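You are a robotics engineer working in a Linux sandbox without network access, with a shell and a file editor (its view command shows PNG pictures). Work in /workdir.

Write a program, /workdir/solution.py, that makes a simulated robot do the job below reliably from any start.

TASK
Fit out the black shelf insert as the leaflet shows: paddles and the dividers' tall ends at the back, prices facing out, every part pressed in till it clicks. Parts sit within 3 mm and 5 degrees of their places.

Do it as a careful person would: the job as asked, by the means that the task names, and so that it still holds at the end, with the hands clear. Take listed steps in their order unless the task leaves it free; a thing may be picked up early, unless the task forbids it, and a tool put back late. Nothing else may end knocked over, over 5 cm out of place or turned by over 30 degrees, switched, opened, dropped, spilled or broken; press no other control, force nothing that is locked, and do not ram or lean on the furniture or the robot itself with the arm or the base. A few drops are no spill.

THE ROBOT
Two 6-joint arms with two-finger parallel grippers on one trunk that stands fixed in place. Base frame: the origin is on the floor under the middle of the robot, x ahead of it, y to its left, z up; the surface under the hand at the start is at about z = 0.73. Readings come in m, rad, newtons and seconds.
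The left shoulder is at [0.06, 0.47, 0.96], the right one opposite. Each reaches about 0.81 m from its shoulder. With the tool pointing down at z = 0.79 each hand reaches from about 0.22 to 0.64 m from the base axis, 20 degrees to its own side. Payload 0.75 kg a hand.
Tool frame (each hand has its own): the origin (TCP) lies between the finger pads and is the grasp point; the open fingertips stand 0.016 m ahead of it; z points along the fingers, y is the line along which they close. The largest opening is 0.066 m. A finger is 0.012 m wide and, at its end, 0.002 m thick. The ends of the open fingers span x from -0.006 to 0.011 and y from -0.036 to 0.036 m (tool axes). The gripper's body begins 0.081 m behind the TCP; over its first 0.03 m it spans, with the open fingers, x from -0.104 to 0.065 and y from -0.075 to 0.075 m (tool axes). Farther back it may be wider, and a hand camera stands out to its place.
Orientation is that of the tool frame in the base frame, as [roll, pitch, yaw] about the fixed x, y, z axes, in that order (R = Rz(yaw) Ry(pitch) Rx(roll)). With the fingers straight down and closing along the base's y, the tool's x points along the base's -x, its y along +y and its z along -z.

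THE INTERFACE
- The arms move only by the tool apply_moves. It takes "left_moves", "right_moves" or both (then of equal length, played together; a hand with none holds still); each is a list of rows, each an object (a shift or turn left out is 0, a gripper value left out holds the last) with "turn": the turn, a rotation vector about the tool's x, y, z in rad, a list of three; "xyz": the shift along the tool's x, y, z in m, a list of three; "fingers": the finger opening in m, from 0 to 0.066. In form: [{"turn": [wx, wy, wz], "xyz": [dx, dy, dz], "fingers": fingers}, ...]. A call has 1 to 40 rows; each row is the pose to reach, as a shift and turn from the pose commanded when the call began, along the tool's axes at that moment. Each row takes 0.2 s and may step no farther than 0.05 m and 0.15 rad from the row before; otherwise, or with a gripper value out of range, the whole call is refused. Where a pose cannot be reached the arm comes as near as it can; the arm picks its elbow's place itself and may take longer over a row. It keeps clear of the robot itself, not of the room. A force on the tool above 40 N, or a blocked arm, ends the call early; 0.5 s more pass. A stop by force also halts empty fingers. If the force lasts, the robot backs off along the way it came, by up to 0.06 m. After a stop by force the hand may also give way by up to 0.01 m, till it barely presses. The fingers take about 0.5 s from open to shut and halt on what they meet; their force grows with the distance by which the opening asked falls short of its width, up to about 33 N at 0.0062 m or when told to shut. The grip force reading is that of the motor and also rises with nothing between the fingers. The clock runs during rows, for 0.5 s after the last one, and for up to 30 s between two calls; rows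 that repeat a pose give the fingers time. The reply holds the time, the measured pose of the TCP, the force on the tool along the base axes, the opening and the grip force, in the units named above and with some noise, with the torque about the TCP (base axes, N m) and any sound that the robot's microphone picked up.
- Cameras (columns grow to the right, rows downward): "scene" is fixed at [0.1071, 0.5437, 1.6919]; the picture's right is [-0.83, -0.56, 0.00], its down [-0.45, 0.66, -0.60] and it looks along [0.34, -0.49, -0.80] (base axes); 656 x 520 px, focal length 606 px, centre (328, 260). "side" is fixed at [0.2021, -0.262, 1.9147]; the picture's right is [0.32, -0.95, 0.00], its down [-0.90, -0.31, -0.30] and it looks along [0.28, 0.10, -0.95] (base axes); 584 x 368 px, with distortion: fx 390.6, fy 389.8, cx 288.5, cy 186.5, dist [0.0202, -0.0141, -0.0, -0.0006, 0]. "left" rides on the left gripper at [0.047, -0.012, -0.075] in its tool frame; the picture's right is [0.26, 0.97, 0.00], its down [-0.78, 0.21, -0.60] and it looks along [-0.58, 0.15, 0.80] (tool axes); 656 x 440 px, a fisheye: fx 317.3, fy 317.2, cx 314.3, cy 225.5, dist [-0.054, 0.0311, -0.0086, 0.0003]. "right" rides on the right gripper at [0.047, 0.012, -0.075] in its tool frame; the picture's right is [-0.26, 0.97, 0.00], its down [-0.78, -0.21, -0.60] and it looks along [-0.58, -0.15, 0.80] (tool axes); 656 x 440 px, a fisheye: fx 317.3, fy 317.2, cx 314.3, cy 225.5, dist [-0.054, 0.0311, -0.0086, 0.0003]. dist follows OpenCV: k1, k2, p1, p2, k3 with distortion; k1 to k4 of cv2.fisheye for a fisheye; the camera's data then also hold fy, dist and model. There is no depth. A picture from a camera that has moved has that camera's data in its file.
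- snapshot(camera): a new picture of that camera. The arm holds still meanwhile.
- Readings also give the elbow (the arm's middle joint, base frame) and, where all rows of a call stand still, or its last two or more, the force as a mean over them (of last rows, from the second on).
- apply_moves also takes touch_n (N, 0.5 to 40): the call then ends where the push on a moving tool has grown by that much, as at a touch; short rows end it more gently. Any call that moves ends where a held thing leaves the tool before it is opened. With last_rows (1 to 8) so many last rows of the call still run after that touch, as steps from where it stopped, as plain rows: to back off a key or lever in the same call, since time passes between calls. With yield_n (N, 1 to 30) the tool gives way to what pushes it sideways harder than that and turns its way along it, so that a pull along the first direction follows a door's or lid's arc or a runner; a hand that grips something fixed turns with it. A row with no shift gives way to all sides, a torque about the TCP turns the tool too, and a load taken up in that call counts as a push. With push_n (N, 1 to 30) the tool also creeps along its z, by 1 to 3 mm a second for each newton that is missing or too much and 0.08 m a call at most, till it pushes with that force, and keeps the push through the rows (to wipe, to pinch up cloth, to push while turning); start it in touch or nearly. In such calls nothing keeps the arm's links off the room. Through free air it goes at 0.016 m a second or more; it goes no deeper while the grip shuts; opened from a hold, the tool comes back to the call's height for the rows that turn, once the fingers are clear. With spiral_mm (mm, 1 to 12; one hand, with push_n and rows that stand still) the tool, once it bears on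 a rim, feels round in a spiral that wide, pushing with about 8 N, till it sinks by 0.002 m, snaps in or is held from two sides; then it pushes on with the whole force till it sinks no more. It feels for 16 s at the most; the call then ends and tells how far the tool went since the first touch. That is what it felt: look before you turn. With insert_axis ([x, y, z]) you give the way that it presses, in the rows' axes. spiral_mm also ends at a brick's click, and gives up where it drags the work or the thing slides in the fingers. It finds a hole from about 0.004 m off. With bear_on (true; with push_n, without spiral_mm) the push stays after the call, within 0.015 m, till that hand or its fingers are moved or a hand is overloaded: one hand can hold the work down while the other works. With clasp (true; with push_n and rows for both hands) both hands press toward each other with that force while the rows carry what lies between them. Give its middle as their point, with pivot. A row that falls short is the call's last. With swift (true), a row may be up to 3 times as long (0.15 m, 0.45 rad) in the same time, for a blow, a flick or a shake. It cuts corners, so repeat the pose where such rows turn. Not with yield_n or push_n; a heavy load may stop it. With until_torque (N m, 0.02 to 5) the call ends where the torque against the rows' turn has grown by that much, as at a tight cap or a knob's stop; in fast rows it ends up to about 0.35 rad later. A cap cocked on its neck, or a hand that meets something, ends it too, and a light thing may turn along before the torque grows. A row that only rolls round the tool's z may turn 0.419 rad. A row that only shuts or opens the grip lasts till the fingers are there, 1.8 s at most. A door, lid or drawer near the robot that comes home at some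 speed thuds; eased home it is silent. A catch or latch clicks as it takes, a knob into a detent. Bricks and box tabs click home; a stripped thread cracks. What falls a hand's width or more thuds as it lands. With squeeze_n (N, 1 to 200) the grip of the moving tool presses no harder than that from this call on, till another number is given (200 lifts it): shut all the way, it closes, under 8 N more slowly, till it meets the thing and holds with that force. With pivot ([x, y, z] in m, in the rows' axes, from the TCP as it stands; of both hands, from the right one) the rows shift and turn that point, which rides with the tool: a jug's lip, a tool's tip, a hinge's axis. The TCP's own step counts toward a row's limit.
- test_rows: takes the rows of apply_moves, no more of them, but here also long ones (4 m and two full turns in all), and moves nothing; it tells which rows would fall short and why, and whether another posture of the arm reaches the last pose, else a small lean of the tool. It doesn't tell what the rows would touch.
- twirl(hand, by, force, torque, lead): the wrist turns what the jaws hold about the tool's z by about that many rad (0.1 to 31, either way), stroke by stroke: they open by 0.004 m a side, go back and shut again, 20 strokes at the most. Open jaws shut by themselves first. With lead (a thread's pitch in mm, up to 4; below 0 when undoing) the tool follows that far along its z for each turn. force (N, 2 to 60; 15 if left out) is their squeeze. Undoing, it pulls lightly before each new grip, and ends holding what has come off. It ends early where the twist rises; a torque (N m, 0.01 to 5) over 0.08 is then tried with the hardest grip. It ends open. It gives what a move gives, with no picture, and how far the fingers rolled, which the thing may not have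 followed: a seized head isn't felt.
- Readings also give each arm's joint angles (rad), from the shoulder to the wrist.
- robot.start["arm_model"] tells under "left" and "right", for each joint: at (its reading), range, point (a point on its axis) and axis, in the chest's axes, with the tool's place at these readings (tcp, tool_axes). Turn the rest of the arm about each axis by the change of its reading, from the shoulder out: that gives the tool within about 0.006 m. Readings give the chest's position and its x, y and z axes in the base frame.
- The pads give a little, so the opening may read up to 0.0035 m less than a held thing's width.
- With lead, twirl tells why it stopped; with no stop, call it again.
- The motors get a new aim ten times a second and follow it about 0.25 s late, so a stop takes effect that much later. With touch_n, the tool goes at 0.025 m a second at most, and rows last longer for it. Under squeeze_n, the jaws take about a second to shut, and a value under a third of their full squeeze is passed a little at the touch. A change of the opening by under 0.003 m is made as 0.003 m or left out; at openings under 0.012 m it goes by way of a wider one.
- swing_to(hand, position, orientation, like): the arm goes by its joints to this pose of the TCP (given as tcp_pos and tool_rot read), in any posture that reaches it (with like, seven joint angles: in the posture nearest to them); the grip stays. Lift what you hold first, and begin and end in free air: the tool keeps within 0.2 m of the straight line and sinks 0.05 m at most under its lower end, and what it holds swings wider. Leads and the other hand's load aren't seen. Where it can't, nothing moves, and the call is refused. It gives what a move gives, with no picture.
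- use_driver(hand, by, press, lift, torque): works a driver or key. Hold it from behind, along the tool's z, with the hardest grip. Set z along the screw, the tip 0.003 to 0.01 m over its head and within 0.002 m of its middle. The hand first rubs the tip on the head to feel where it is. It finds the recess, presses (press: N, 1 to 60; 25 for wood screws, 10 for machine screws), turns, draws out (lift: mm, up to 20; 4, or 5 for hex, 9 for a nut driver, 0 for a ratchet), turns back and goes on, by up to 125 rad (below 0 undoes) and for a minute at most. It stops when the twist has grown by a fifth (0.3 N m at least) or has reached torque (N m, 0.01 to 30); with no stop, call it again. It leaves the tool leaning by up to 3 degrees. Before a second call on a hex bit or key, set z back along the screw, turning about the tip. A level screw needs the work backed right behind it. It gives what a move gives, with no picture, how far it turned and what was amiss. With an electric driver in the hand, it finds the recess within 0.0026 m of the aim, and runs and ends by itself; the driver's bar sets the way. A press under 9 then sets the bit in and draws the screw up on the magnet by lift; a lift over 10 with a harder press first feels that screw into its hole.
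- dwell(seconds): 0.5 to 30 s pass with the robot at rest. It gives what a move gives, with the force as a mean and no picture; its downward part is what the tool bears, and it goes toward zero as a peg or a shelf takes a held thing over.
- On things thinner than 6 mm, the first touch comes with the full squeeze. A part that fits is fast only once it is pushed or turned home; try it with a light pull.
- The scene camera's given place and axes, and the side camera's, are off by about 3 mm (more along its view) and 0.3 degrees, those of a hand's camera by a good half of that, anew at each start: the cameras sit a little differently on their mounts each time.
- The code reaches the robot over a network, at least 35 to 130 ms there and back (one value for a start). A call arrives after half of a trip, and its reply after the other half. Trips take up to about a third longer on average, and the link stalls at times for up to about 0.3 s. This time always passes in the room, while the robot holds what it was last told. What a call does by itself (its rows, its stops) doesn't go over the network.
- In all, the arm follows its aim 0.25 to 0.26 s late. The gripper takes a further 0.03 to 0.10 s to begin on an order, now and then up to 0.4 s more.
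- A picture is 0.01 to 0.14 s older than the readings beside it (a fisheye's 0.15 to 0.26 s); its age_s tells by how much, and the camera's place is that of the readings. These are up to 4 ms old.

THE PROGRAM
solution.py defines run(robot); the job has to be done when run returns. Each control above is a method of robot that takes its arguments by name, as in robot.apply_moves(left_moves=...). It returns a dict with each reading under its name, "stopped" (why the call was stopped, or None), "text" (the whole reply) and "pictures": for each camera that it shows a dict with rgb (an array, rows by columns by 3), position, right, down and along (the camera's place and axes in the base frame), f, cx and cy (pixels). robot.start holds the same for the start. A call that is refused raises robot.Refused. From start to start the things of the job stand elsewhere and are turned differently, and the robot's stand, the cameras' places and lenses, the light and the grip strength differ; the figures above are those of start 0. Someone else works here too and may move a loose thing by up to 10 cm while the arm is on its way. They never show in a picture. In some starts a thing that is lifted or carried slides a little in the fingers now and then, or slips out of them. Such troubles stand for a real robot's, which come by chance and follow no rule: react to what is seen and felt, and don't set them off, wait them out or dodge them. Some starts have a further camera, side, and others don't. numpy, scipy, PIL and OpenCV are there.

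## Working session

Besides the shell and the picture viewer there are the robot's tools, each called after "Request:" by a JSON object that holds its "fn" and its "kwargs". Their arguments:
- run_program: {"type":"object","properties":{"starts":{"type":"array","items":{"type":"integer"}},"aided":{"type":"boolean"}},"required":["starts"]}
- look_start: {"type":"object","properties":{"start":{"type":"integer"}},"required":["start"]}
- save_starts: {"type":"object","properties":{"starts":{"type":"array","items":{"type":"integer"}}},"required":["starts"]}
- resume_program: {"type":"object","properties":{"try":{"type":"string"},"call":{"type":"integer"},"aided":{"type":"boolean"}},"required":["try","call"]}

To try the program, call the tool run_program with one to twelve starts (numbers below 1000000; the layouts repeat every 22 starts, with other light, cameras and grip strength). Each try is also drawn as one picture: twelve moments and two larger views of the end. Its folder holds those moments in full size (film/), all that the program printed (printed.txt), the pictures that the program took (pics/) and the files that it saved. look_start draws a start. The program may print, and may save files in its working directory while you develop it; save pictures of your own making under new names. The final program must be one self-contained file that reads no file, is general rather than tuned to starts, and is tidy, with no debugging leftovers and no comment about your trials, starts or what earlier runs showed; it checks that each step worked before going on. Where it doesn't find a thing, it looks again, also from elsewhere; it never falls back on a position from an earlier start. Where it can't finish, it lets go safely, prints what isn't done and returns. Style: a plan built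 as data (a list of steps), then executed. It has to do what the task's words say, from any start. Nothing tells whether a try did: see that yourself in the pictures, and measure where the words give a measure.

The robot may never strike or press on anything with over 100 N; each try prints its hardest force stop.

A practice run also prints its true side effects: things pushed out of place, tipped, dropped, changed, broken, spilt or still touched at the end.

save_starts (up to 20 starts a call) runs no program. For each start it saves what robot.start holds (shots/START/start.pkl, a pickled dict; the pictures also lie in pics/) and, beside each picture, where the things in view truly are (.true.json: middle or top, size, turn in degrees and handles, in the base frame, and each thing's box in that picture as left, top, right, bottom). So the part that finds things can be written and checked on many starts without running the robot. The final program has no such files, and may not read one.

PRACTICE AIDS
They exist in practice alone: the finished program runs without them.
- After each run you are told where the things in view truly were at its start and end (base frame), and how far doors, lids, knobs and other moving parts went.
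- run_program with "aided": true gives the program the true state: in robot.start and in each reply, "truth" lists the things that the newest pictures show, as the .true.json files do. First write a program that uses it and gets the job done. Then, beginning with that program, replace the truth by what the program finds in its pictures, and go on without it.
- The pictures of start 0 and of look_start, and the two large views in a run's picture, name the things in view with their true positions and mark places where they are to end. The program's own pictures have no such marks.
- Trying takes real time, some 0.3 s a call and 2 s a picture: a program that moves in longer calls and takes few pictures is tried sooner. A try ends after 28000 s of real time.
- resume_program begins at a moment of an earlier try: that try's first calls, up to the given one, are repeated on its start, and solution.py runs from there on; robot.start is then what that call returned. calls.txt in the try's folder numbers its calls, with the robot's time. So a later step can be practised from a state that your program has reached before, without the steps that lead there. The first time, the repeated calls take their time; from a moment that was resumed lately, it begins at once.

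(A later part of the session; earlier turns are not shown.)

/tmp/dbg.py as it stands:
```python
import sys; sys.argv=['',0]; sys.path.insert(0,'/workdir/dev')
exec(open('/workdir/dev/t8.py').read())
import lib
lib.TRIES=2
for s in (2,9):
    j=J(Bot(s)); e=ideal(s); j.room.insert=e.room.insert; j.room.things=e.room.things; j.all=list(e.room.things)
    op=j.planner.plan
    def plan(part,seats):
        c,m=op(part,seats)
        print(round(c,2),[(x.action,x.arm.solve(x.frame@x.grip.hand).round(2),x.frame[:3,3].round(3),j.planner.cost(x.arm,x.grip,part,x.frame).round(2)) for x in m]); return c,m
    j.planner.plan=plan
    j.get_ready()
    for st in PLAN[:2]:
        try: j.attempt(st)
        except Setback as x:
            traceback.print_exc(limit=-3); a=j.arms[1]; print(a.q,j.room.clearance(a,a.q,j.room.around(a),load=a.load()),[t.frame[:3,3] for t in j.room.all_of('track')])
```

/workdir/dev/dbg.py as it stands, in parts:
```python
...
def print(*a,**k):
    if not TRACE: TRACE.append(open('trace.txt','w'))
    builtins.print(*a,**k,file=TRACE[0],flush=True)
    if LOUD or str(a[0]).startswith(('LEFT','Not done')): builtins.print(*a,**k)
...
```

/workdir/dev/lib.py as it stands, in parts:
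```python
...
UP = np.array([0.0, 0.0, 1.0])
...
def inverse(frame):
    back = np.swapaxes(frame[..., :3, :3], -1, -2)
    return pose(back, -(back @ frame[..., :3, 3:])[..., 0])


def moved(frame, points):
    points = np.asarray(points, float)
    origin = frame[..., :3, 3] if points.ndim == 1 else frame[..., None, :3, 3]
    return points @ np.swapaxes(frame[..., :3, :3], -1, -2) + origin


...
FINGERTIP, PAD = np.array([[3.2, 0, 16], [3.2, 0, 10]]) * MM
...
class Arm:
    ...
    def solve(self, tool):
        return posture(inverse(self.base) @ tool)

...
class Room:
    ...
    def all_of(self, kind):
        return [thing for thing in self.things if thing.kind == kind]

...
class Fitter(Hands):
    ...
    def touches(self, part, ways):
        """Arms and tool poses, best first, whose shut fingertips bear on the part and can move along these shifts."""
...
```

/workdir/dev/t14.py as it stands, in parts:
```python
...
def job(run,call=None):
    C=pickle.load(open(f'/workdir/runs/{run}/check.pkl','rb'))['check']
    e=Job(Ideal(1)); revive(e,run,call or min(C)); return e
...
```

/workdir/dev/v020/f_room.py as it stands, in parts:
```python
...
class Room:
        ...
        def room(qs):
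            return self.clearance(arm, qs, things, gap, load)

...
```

```bash
cd /workdir
grep -n -v -E "hover|lowered|press |confirm" runs/025_start87/trace.txt | sed -n '/divider 35/,$p' | cut -c1-220 | tail -130
```

```text
102:- take call 303 t 893.0 cpu 221
103:  #39 refit divider [-4.8  0.9  0.3 -0.  -0.8 -0.6] [0.59]
104:  #40 refit divider [-1.7 -0.1  2.2 -1.3  1.1 -1.4] [0.62 0.61]
105: close l gap 20.5 F [ 0.3 -0.8 -2.3] err [-0.2  1.3 -2.4] [-5.3  6.1  0.1]
106: shut l gap 2.9 F [ 1.9 -2.2 -0.5] err [ 0.2  0.5 -1.8] [-0.   3.  -3.2]
107:  #41 held divider [ 5.4 -3.3 -5.   1.3  1.1  0.7] [0.86]
108:- fit call 317 t 943.5 cpu 223
109:  #42 held divider [-9.   4.3  3.9 -1.9 -1.1  0.2] [0.77 0.81]
110:  #43 held divider [ 6.9  0.4 -2.7 -0.2 -0.1  0.4] [0.69 0.85]
115:  #44 seat divider [-13.1  -3.4  -0.5  -0.3  -0.3  -0.6] [0.88 0.79]
116:== divider 105 5.9 L4^R4_L4. call 334 t 975.3 cpu 230
117:- take call 334 t 975.3 cpu 230
118:  #45 refit divider [-1.6  0.5  0.9 -0.8  1.3 -2.2] [0.86]
119:  #46 refit divider [ 0.8 -1.  -1.7  0.2  1.4 -0.6] [0.86 0.82]
120: close l gap 20.2 F [ 2.4 -1.3  0.6] err [ 1.5 -0.7 -0.2] [-1.9 -1.5 -2.2]
121: shut l gap 2.9 F [11.8 -1.4  0.7] err [ 1.8 -0.6  0.3] [-5.9 -1.2 -0.2]
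122:  #47 held divider [ 3.1  4.9 -3.2 -0.3 -0.2  1. ] [0.73]
123:- hold_out call 347 t 1010.5 cpu 233
124:- take_over call 348 t 1015.6 cpu 233
125:  #48 held divider [-3.8 -2.3  0.4  0.4 -0.6 -0.6] [0.85 0.66]
126:  #49 held divider [-2.8  1.7  2.5 -0.5 -0.6 -0.2] [0.85 0.66 0.86]
127: close r gap 20.5 F [-0.6 -0.7 -2.5] err [-0.9  0.  -0.8] [-2.4  5.9  3. ]
128: shut r gap 2.9 F [ 2.   1.4 -0.2] err [-0.7  0.1 -0.7] [-0.3  3.  -3.4]
129:  #50 held divider [-7.5  2.8  1.2 -0.3 -0.   1.9] [0.8  0.66]
130:- put call 363 t 1049.0 cpu 236
131:  #51 held divider [  5.2 -11.9  -3.    0.2   0.3  -1. ] [0.51]
132: put r gap 2.9 F [-0.1 -0.1  0.9] err [1.1 2.  1.1] [-0.2 -5.  -3.7]
133:- take call 370 t 1066.0 cpu 237
134:  #52 refit divider [ 0.9  2.4  0.8  1.4 -0.5 -0.2] [0.69]
135:  #53 refit divider [ 3.8  5.4  3.   1.8  1.1 -0.3] [0.68 0.73]
136: close l gap 20.2 F [ 0.9  0.5 -1. ] err [-0.2  0.1 -1.1] [ 4.3  2.3 -2.9]
137: shut l gap 2.9 F [ 4.2 -2.   0. ] err [ 0.9 -0.5 -0.5] [ 0.9 -1.6  6.3]
138:  #54 held divider [ 2.2  8.4  0.5 -1.4  0.9  0.2] [0.56]
139:- fit call 384 t 1100.0 cpu 239
140:  #55 held divider [ -6.9 -12.4  -1.    0.3  -0.3  -1. ] [0.69 0.81]
141:  #56 held divider [ 3.2  1.2 -2.6 -0.5 -0.6  0.7] [0.61 0.81]
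147:  #57 held divider [  1.7 -10.6   1.2  -0.2   0.   -0. ] [0.77 0.8 ]
148:  down 0.5 2.1
149:  #58 seat divider [-10.3  -4.9  -5.8  -0.3  -0.4  -1.2] [0.78 0.82]
150:  #59 seat divider [-11.1   1.3   0.8  -0.4  -0.7  -1. ] [0.75]
151: poke l gap 0.0 F [-0.1  0.3  0.6] err [ 1.3 -1.2  2.3] [-10.    3.3  -0.9]
154:  #60 seat divider [-3.5  1.3  0.3 -0.3 -0.3 -0.3] [0.68]
155:== divider -35 5.6 L4^R4. call 418 t 1181.2 cpu 255
156:- take call 418 t 1181.2 cpu 255
157:  #61 refit divider [ 0.1  5.1  2.9 -0.1  0.2  0.3] [0.92]
158:  #62 refit divider [-4.2  3.7  2.7  0.1  1.1  1.1] [0.92 0.86]
159: close l gap 19.8 F [-4.1  3.2  0. ] err [-0.1 -0.3  2.4] [-3.1 -1.3 -1.4]
160: shut l gap 2.9 F [-6.5  4.5  0.7] err [-0.  -0.3  2.6] [-3.1 -0.3 -1.2]
161:  #63 held divider [-1.3  1.5  1.5 -0.1 -0.7 -0.9] [0.79]
162:- hold_out call 430 t 1207.3 cpu 256
163:- take_over call 431 t 1216.2 cpu 257
164:  #64 held divider [-0.4 -1.3 -3.3  0.5 -0.6 -0.3] [0.79 0.86]
165:  #65 held divider [ 5.3  2.9  2.5 -0.9  0.8 -0.6] [0.79 0.85 0.82]
166: close r gap 19.4 F [ 2.   0.5 -1.1] err [1.5 0.8 1.1] [-3.1 -2.2  2.2]
167: shut r gap 2.9 F [-4.9 -2.7 -1. ] err [1.  1.1 1.3] [-4.6 -1.5  1. ]
168:  #66 held divider [ 0.5 -3.2 -1.4 -0.3  0.5  0.5] [0.74 0.72]
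169:- fit call 445 t 1247.3 cpu 261
170:  #67 held divider [-7.6 -4.2  1.6 -1.5 -0.7  0.8] [0.72 0.75]
171:  #68 held divider [-1.8 -1.   0.2  0.1 -0.5 -0.2] [0.69 0.8 ]
178:  #69 held divider [-12.4 -14.1  -6.   -0.   -0.1  -0.8] [0.77 0.82]
179:  down 1.7 6.0
180:  #70 held divider [ 9.1 12.9  9.2 -0.3  0.3  1.1] [0.65 0.79]
185:  #71 held divider [ -7.7 -11.5  -7.6   0.3  -0.3  -1. ] [0.76 0.83]
186:  down 0.9 4.9
187:  #72 held divider [ 6.1 25.7  5.4 -1.9  0.3 -0.1] [0.66 0.78]
194:  #73 seat divider [-0.5 -2.8 -7.2 -0.4  0.2 -0.1] [0.89 0.72]
195:== divider -105 inf DRAG call 493 t 1342.8 cpu 275
196: drag l gap 0.0 F [ 8.2 -2.7 -2.9] err [1.6 0.6 0.2] [ 4.3  0.1 -4.4]
197:Setback: the divider is not where it was
199:  #74 stock lea(0.807,-0.038,0.861 t0) rac(0.440,0.316,0.736 t1) yellowtag(0.447,0.404,0.755 t0) greentag(0.440,0.316,0.753 t1) redtag(0.434,0.228,0.754 t1) sto(0.559,-0.344,0.734 t97) sto(0.452,-0.175,0.734 t98) sto
200:== divider -105 inf DRAG call 518 t 1418.3 cpu 285
201: drag l gap 0.0 F [ 4.8 -3.1 -2.3] err [ 1.2 -1.5  0.7] [-9.8  6.7 -1.5]
202:Setback: the divider is not where it was
204:  #75 stock lea(0.807,-0.038,0.861 t0) rac(0.440,0.316,0.736 t1) yellowtag(0.447,0.404,0.755 t0) greentag(0.440,0.316,0.753 t1) redtag(0.434,0.228,0.754 t1) sto(0.559,-0.344,0.734 t97) sto(0.452,-0.175,0.734 t98) sto
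205:== divider -105 inf DRAG call 539 t 1490.3 cpu 296
206: drag l gap 0.0 F [ 2.5 -0.8 -4.2] err [1.3 0.3 1.1] [-5.8  4.2  0.4]
207:Setback: the divider is not where it was
209:  #76 stock lea(0.807,-0.038,0.861 t0) rac(0.440,0.316,0.736 t1) yellowtag(0.447,0.404,0.755 t0) greentag(0.440,0.316,0.753 t1) redtag(0.434,0.228,0.754 t1) sto(0.559,-0.344,0.734 t97) sto(0.452,-0.175,0.734 t98) sto
210:== divider -105 inf DRAG call 562 t 1557.2 cpu 307
211: drag l gap 0.0 F [0.6 0.3 0. ] err [ 0.1 -0.6  1.4] [-7.8 -2.2 -4.3]
212:Setback: the divider is not where it was
214:  #77 stock lea(0.807,-0.038,0.861 t0) rac(0.440,0.316,0.736 t0) yellowtag(0.447,0.403,0.755 t0) greentag(0.440,0.316,0.754 t0) redtag(0.434,0.228,0.753 t0) sto(0.559,-0.345,0.733 t97) sto(0.453,-0.175,0.733 t98) sto
215:== divider -105 inf DRAG call 628 t 1759.9 cpu 359
216: drag l gap 0.0 F [ 5.1 -2.9 -3.4] err [0.9 0.2 1.5] [ 5.7  2.8 -0.4]
217:Setback: the divider is not where it was
219:  #78 stock lea(0.807,-0.038,0.861 t0) rac(0.440,0.316,0.736 t0) yellowtag(0.447,0.403,0.755 t0) greentag(0.440,0.316,0.754 t0) redtag(0.434,0.228,0.753 t0) sto(0.559,-0.345,0.733 t97) sto(0.453,-0.175,0.733 t98) sto
220:== divider -105 inf DRAG call 652 t 1855.2 cpu 370
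221: drag l gap 0.0 F [ 2.3 -1.2 -1. ] err [-0.1  2.   1. ] [-4.8  2.5 -0.9]
222:Setback: the divider is not where it was
224:  #79 stock lea(0.807,-0.038,0.861 t0) rac(0.440,0.316,0.736 t0) yellowtag(0.447,0.403,0.755 t0) greentag(0.440,0.316,0.754 t0) redtag(0.434,0.228,0.753 t0) sto(0.559,-0.345,0.733 t97) sto(0.453,-0.175,0.733 t98) sto
225:== divider -105 inf DRAG call 677 t 1932.1 cpu 381
226: drag l gap 0.0 F [-1.4  0.6  0. ] err [0.1 0.2 1.5] [-6.  -3.5 -2.8]
227:Setback: the divider is not where it was
229:  #80 stock lea(0.807,-0.038,0.861 t0) rac(0.440,0.316,0.736 t0) yellowtag(0.447,0.403,0.755 t0) greentag(0.440,0.316,0.754 t0) redtag(0.434,0.228,0.753 t0) sto(0.559,-0.345,0.733 t97) sto(0.453,-0.175,0.733 t98) sto
230:== divider -105 inf DRAG call 697 t 2006.8 cpu 399
231: drag l gap 0.0 F [ 3.5 -1.  -2. ] err [ 1.3 -0.   1.5] [ 8.6  2.  -1.2]
232:Setback: the divider is not where it was
234:  #81 stock lea(0.807,-0.038,0.861 t0) rac(0.441,0.316,0.737 t0) yellowtag(0.447,0.404,0.756 t0) greentag(0.440,0.316,0.754 t0) redtag(0.435,0.228,0.755 t0) sto(0.559,-0.345,0.734 t97) sto(0.452,-0.175,0.734 t97) sto
235:== divider -105 inf DRAG call 762 t 2188.4 cpu 434
236: drag l gap 0.0 F [ 5.2 -1.8 -3.1] err [1.2 0.3 0.8] [-2.8 -1.   0.2]
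237:Setback: the divider is not where it was
239:  #82 stock lea(0.807,-0.038,0.861 t0) rac(0.441,0.316,0.737 t0) yellowtag(0.447,0.404,0.756 t0) greentag(0.440,0.316,0.754 t0) redtag(0.435,0.228,0.755 t0) sto(0.559,-0.345,0.734 t97) sto(0.452,-0.175,0.734 t97) sto
240:== divider -105 inf DRAG call 785 t 2269.5 cpu 442
241: drag l gap 0.0 F [ 6.3 -2.2 -3.7] err [ 0.3 -0.2  1.3] [ 5.9  5.7 -0.5]
242:Setback: the divider is not where it was
244:  #83 stock lea(0.807,-0.038,0.861 t0) rac(0.441,0.316,0.737 t0) yellowtag(0.447,0.404,0.756 t0) greentag(0.440,0.316,0.754 t0) redtag(0.435,0.228,0.755 t0) sto(0.559,-0.345,0.734 t97) sto(0.452,-0.175,0.734 t97) sto
245:== divider -105 inf DRAG call 809 t 2345.3 cpu 451
246: drag l gap 0.0 F [-0.8  1.5  0.1] err [0.8 0.3 1.2] [ 8.9  1.  -5.8]
247:Setback: the divider is not where it was
249:  #84 stock lea(0.807,-0.038,0.861 t0) rac(0.441,0.316,0.737 t0) yellowtag(0.447,0.404,0.756 t0) greentag(0.440,0.316,0.754 t0) redtag(0.435,0.228,0.755 t0) sto(0.559,-0.345,0.734 t97) sto(0.452,-0.175,0.734 t97) sto
250:== divider -105 inf DRAG call 832 t 2420.7 cpu 460
251: drag l gap 0.0 F [ 2.  -0.6 -3.3] err [0.9 0.4 0.3] [ 3.3  4.  -2. ]
252:Setback: the divider is not where it was
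254:  #85 stock lea(0.807,-0.038,0.861 t0) rac(0.441,0.316,0.736 t0) yellowtag(0.446,0.404,0.755 t0) greentag(0.441,0.316,0.755 t1) redtag(0.434,0.228,0.755 t0) sto(0.559,-0.345,0.734 t98) sto(0.452,-0.175,0.733 t97) sto
255:== divider -105 inf DRAG call 899 t 2606.3 cpu 492
256: drag l gap 0.0 F [ 2.7 -0.6 -1.5] err [0.5 0.7 1.6] [-4.8  0.4 -6.7]
257:Setback: the divider is not where it was
259:  #86 stock lea(0.807,-0.038,0.861 t0) rac(0.441,0.316,0.736 t0) yellowtag(0.446,0.404,0.755 t0) greentag(0.441,0.316,0.755 t1) redtag(0.434,0.228,0.755 t0) sto(0.559,-0.345,0.734 t98) sto(0.452,-0.175,0.733 t97) sto
260:== divider -105 inf DRAG call 922 t 2698.6 cpu 503
261: drag l gap 0.0 F [ 0.   1.7 -1. ] err [0.1 1.2 0.4] [5.  2.4 0.6]
262:Setback: the divider is not where it was
264:  #87 stock lea(0.807,-0.038,0.861 t0) rac(0.441,0.316,0.736 t0) yellowtag(0.446,0.404,0.755 t0) greentag(0.441,0.316,0.755 t1) redtag(0.434,0.228,0.755 t0) sto(0.559,-0.345,0.734 t98) sto(0.452,-0.175,0.733 t97) sto
265:== divider -105 inf DRAG call 942 t 2762.6 cpu 511
266: drag l gap 0.0 F [-2.3 -0.5 -1.9] err [-0.3  0.5  0.7] [ 1.1 -1.9  1.6]
267:Setback: the divider is not where it was
269:  #88 stock lea(0.807,-0.038,0.861 t0) rac(0.441,0.316,0.736 t0) yellowtag(0.446,0.404,0.755 t0) greentag(0.441,0.316,0.755 t1) redtag(0.434,0.228,0.755 t0) sto(0.559,-0.345,0.734 t98) sto(0.452,-0.175,0.733 t97) sto
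270:== divider -105 inf DRAG call 965 t 2835.8 cpu 519
271: drag l gap 0.0 F [-2.6  1.6 -0.4] err [-0.   0.5  0.9] [ 2.7 -2.7 -5.7]
272:Setback: the divider is not where it was
273:LEFT ['fit the divider -105 mm left of the middle'] 2867.2 cpu 520 MB ['336'] calls 971 setbacks 17
```

View /workdir/runs/025_start87/film.png

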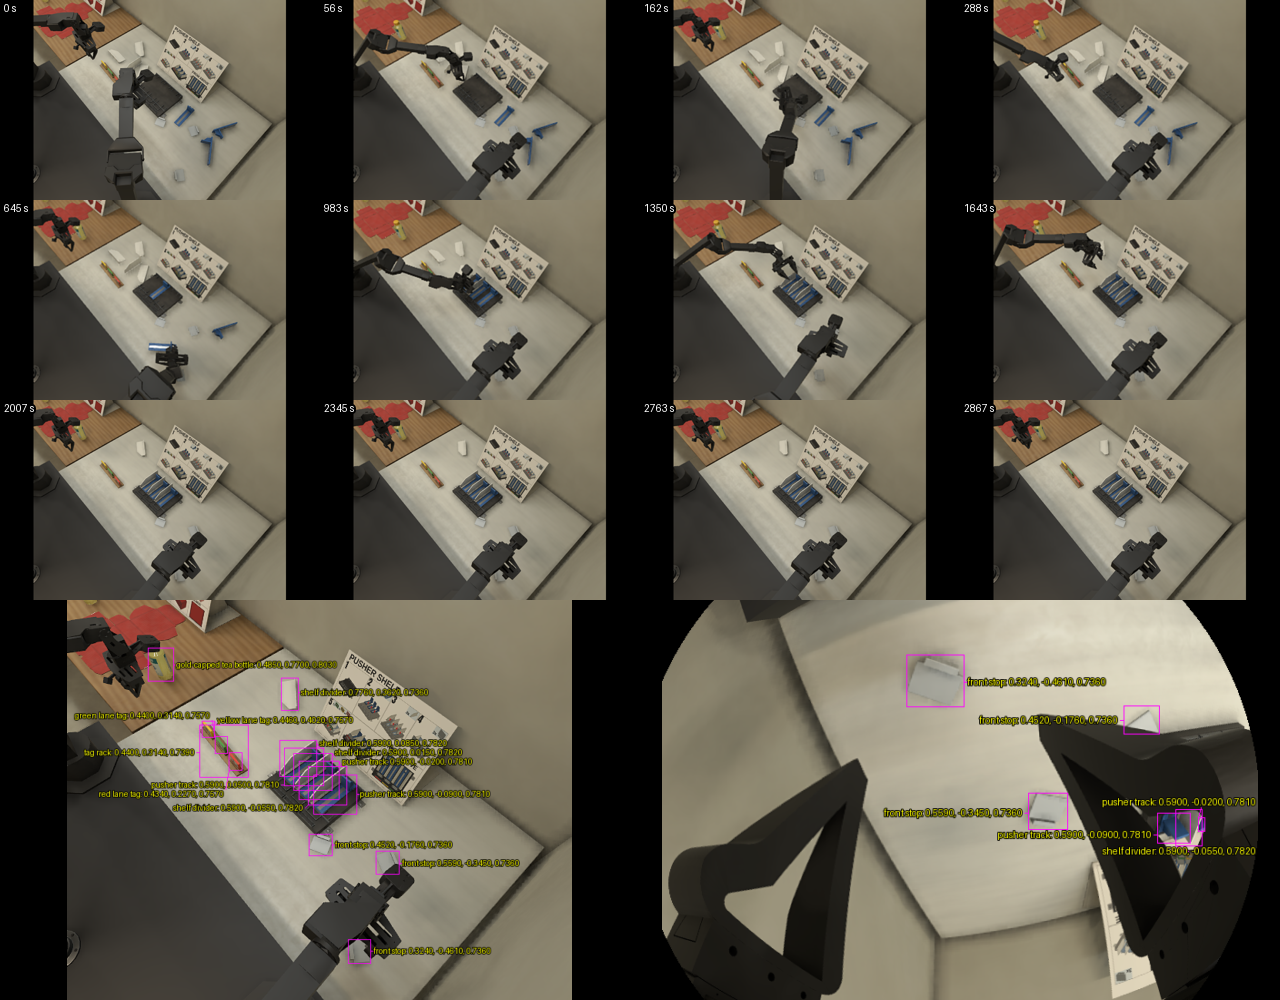

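```bash
cd /workdir/dev; grep -E "stock" ../runs/025_start87/trace.txt | grep -o -E "#[0-9]+|div\([^)]*\)" | tr '\n' ' '; echo; grep -h -B1 -A3 "DRAG" ../runs/0{17,18,20,21}*/trace.txt | cut -c1-150 | head -40; cat > t26.py <<'EOF'
from t14 import *
for call in (493,518,965):
    e=job('025_start87',call); part=[t for t in e.room.all_of('divider') if not t.seated][0]
    print(part.middle,part.frame[:3,:3].round(2).tolist(),e.room.table, moved(part.frame,part.shape.corners)[:,Z].min())
    way=np.array([-.08,0,0]); path=[0.03 * UP, 0 * UP, way / 2, way, way + 0.03 * UP]
    for arm,tool in itertools.islice(e.touches(part,path),3):
        print(arm.name,tool[:3,3],tool[:3,2],tool[:3,1],moved(inverse(part.frame)@tool,FINGERTIP)*1e3,arm.solve(tool))
EOF
python3 t26.py
```

```text
#0 div(0.738,0.374,0.735 t97) div(0.574,0.437,0.734 t97) div(0.606,0.178,0.734 t97) div(0.595,0.267,0.759 t0) #74 div(0.742,0.374,0.734 t97) #75 div(0.744,0.373,0.734 t97) #76 div(0.746,0.372,0.735 t97) #77 div(0.748,0.371,0.734 t97) #78 div(0.744,0.372,0.734 t98) #79 div(0.746,0.372,0.734 t97) #80 div(0.750,0.371,0.734 t97) #81 div(0.754,0.370,0.734 t98) #82 div(0.756,0.370,0.734 t96) #83 div(0.759,0.370,0.734 t96) #84 div(0.760,0.370,0.736 t93) #85 div(0.765,0.369,0.735 t97) #86 div(0.769,0.369,0.734 t98) #87 div(0.771,0.367,0.734 t97) #88 div(0.773,0.367,0.734 t98) 
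  #104 seat stop [ 3.5 -3.2  5.1  0.1  0.1  0.1] [0.69]
== stop -70 inf DRAG call 598 t 1682.4 cpu 299
 drag r gap 0.0 F [-3.  -0.2  5.1] err [ 5.   2.1 11.1] [24.   1.8 -3.7]
Setback: the stop is not where it was
stop [(0.26, 0.56, True), (0.25, 0.55, False), (0.17, 0.62, False), (0.21, 0.45, False), (0.22, 0.4, False), (0.17, 0.4, False), (0.22, 0.33, False), 
--
redness [ 1.03  0.32 -0.8 ]
== track 0 inf DRAG call 126 t 401.8 cpu 105
 drag r gap 0.0 F [14.3  6.8  4.7] err [2.7 8.5 9. ] [-14.6  16.7  -5.6]
Setback: the track is not where it was
track [(0.51, 0.82, True), (0.31, 0.77, False), (0.31, 0.54, False), (0.33, 0.52, False), (0.32, 0.46, False), (0.29, 0.47, False), (0.34, 0.39, False
  #1 stock lea(0.804,-0.034,0.862 t0) rac(0.435,0.271,0.738 t0) redtag(0.409,0.187,0.756 t0) greentag(0.435,0.271,0.756 t0) yellowtag(0.460,0.356,0.75
== track 0 inf DRAG call 147 t 471.5 cpu 117
 drag r gap 0.0 F [1.1 3.3 6.1] err [5.1 4.5 8.9] [ -2.2 -29.3  -2.2]
Setback: the track is not where it was
track [(0.51, 0.87, True), (0.33, 0.58, False), (0.21, 0.7, False), (0.31, 0.59, False), (0.31, 0.57, False), (0.31, 0.43, False), (0.27, 0.42, False)
  #2 stock lea(0.804,-0.034,0.862 t0) rac(0.435,0.271,0.738 t0) redtag(0.409,0.187,0.756 t0) greentag(0.435,0.271,0.756 t0) yellowtag(0.460,0.356,0.75
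== track 0 inf DRAG call 168 t 541.4 cpu 129
 drag r gap 0.0 F [7.7 5.1 3.2] err [4.1 3.9 9. ] [-26.5   2.7   2.6]
Setback: the track is not where it was
track [(0.55, 0.87, True), (0.5, 0.82, False), (0.37, 0.64, False), (0.38, 0.58, False), (0.36, 0.49, False), (0.33, 0.46, False), (0.3, 0.43, False),
  #3 stock lea(0.804,-0.034,0.862 t0) rac(0.435,0.271,0.738 t0) redtag(0.409,0.187,0.756 t0) greentag(0.435,0.271,0.756 t0) yellowtag(0.460,0.356,0.75
== track 0 inf DRAG call 186 t 599.3 cpu 137
 drag r gap 0.0 F [7.8 3.6 4.3] err [4.4 5.3 9.7] [-15.9  15.2  -4.4]
Setback: the track is not where it was
track [(0.58, 0.85, True), (0.55, 0.75, False), (0.37, 0.55, False), (0.36, 0.53, False), (0.34, 0.44, False), (0.33, 0.38, False), (0.23, 0.2, False)
  #4 stock lea(0.804,-0.034,0.862 t0) rac(0.435,0.271,0.738 t0) redtag(0.409,0.187,0.756 t0) greentag(0.434,0.271,0.757 t0) yellowtag(0.460,0.356,0.75
== track 0 inf DRAG call 251 t 795.6 cpu 165
 drag r gap 0.0 F [3.2 3.1 9.4] err [6.  3.8 9.1] [ -0.5 -32.   -4.3]
Setback: the track is not where it was
track [(0.53, 0.83, True), (0.35, 0.6, False), (0.34, 0.58, False), (0.35, 0.56, False), (0.3, 0.51, False), (0.32, 0.48, False), (0.31, 0.49, False),
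  #5 stock lea(0.804,-0.034,0.862 t0) rac(0.435,0.271,0.738 t0) redtag(0.409,0.187,0.756 t0) greentag(0.434,0.271,0.757 t0) yellowtag(0.460,0.356,0.75
== track 0 inf DRAG call 273 t 885.3 cpu 177
Setback: the track lies out of reach
== track 0 inf DRAG call 273 t 885.3 cpu 184
Setback: the track lies out of reach
== track 0 inf DRAG call 273 t 885.3 cpu 190
Setback: the track lies out of reach
== track 0 inf DRAG call 273 t 885.3 cpu 196
Setback: the track lies out of reach
[0.738 0.374 0.735] [[0.56, 0.11, -0.82], [0.83, -0.07, 0.56], [0.01, -0.99, -0.13]] 0.7290527712771678 0.7279072462934778
left [0.735 0.379 0.753] [ 0.623  0.11  -0.775] [-0.734  0.424 -0.53 ] [ 6.113 -4.546 26.322] [-0.202  1.1    0.942  0.497  0.507 -1.736]
left [0.733 0.372 0.751] [ 0.662  0.126 -0.739] [ 0.587 -0.7    0.407] [ 5.683 -5.543 24.319] [-0.223  1.09   0.997  0.665  0.448  1.565]
left [0.736 0.377 0.755] [ 0.662  0.126 -0.739] [-0.587  0.7   -0.407] [ 5.768 -5.596 24.313] [-0.214  1.09   0.983  0.64   0.454 -1.543]
[0.742 0.374 0.734] [[0.57, 0.11, -0.82], [0.82, -0.07, 0.56], [0.01, -0.99, -0.13]] 0.7290527712771678 0.7273396079459807
left [0.737 0.372 0.751] [ 0.662  0.126 -0.739] [ 0.587 -0.7    0.407] [ 5.683 -5.547 24.363] [-0.222  1.107  0.962  0.643  0.461  1.59 ]
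left [0.74  0.376 0.754] [ 0.662  0.126 -0.739] [-0.587  0.7   -0.407] [ 5.768 -5.6   24.357] [-0.213  1.108  0.948  0.618  0.467 -1.519]
left [0.741 0.37  0.755] [ 0.732  0.129 -0.669] [-0.174  0.985  0.   ] [ 3.235 -6.561 20.853] [-0.229  1.092  1.032  0.938  0.369 -1.185]
[0.773 0.367 0.734] [[0.62, 0.11, -0.78], [0.79, -0.09, 0.61], [0.0, -0.99, -0.14]] 0.7290527712771678 0.727560044878184
left [0.75  0.341 0.753] [ 0.726  0.049 -0.686] [-0.545  0.65  -0.53 ] [-29.17   -5.479  22.137] [-0.249  1.143  0.918  0.673  0.37  -1.678]
left [0.748 0.342 0.751] [ 0.712  0.059 -0.7  ] [-0.663  0.383 -0.643] [-29.088  -4.465  23.999] [-0.249  1.146  0.908  0.642  0.396 -1.962]
left [0.747 0.336 0.75 ] [ 0.726  0.049 -0.686] [ 0.545 -0.65   0.53 ] [-29.256  -5.427  22.131] [-0.259  1.144  0.927  0.703  0.367  1.426]
```

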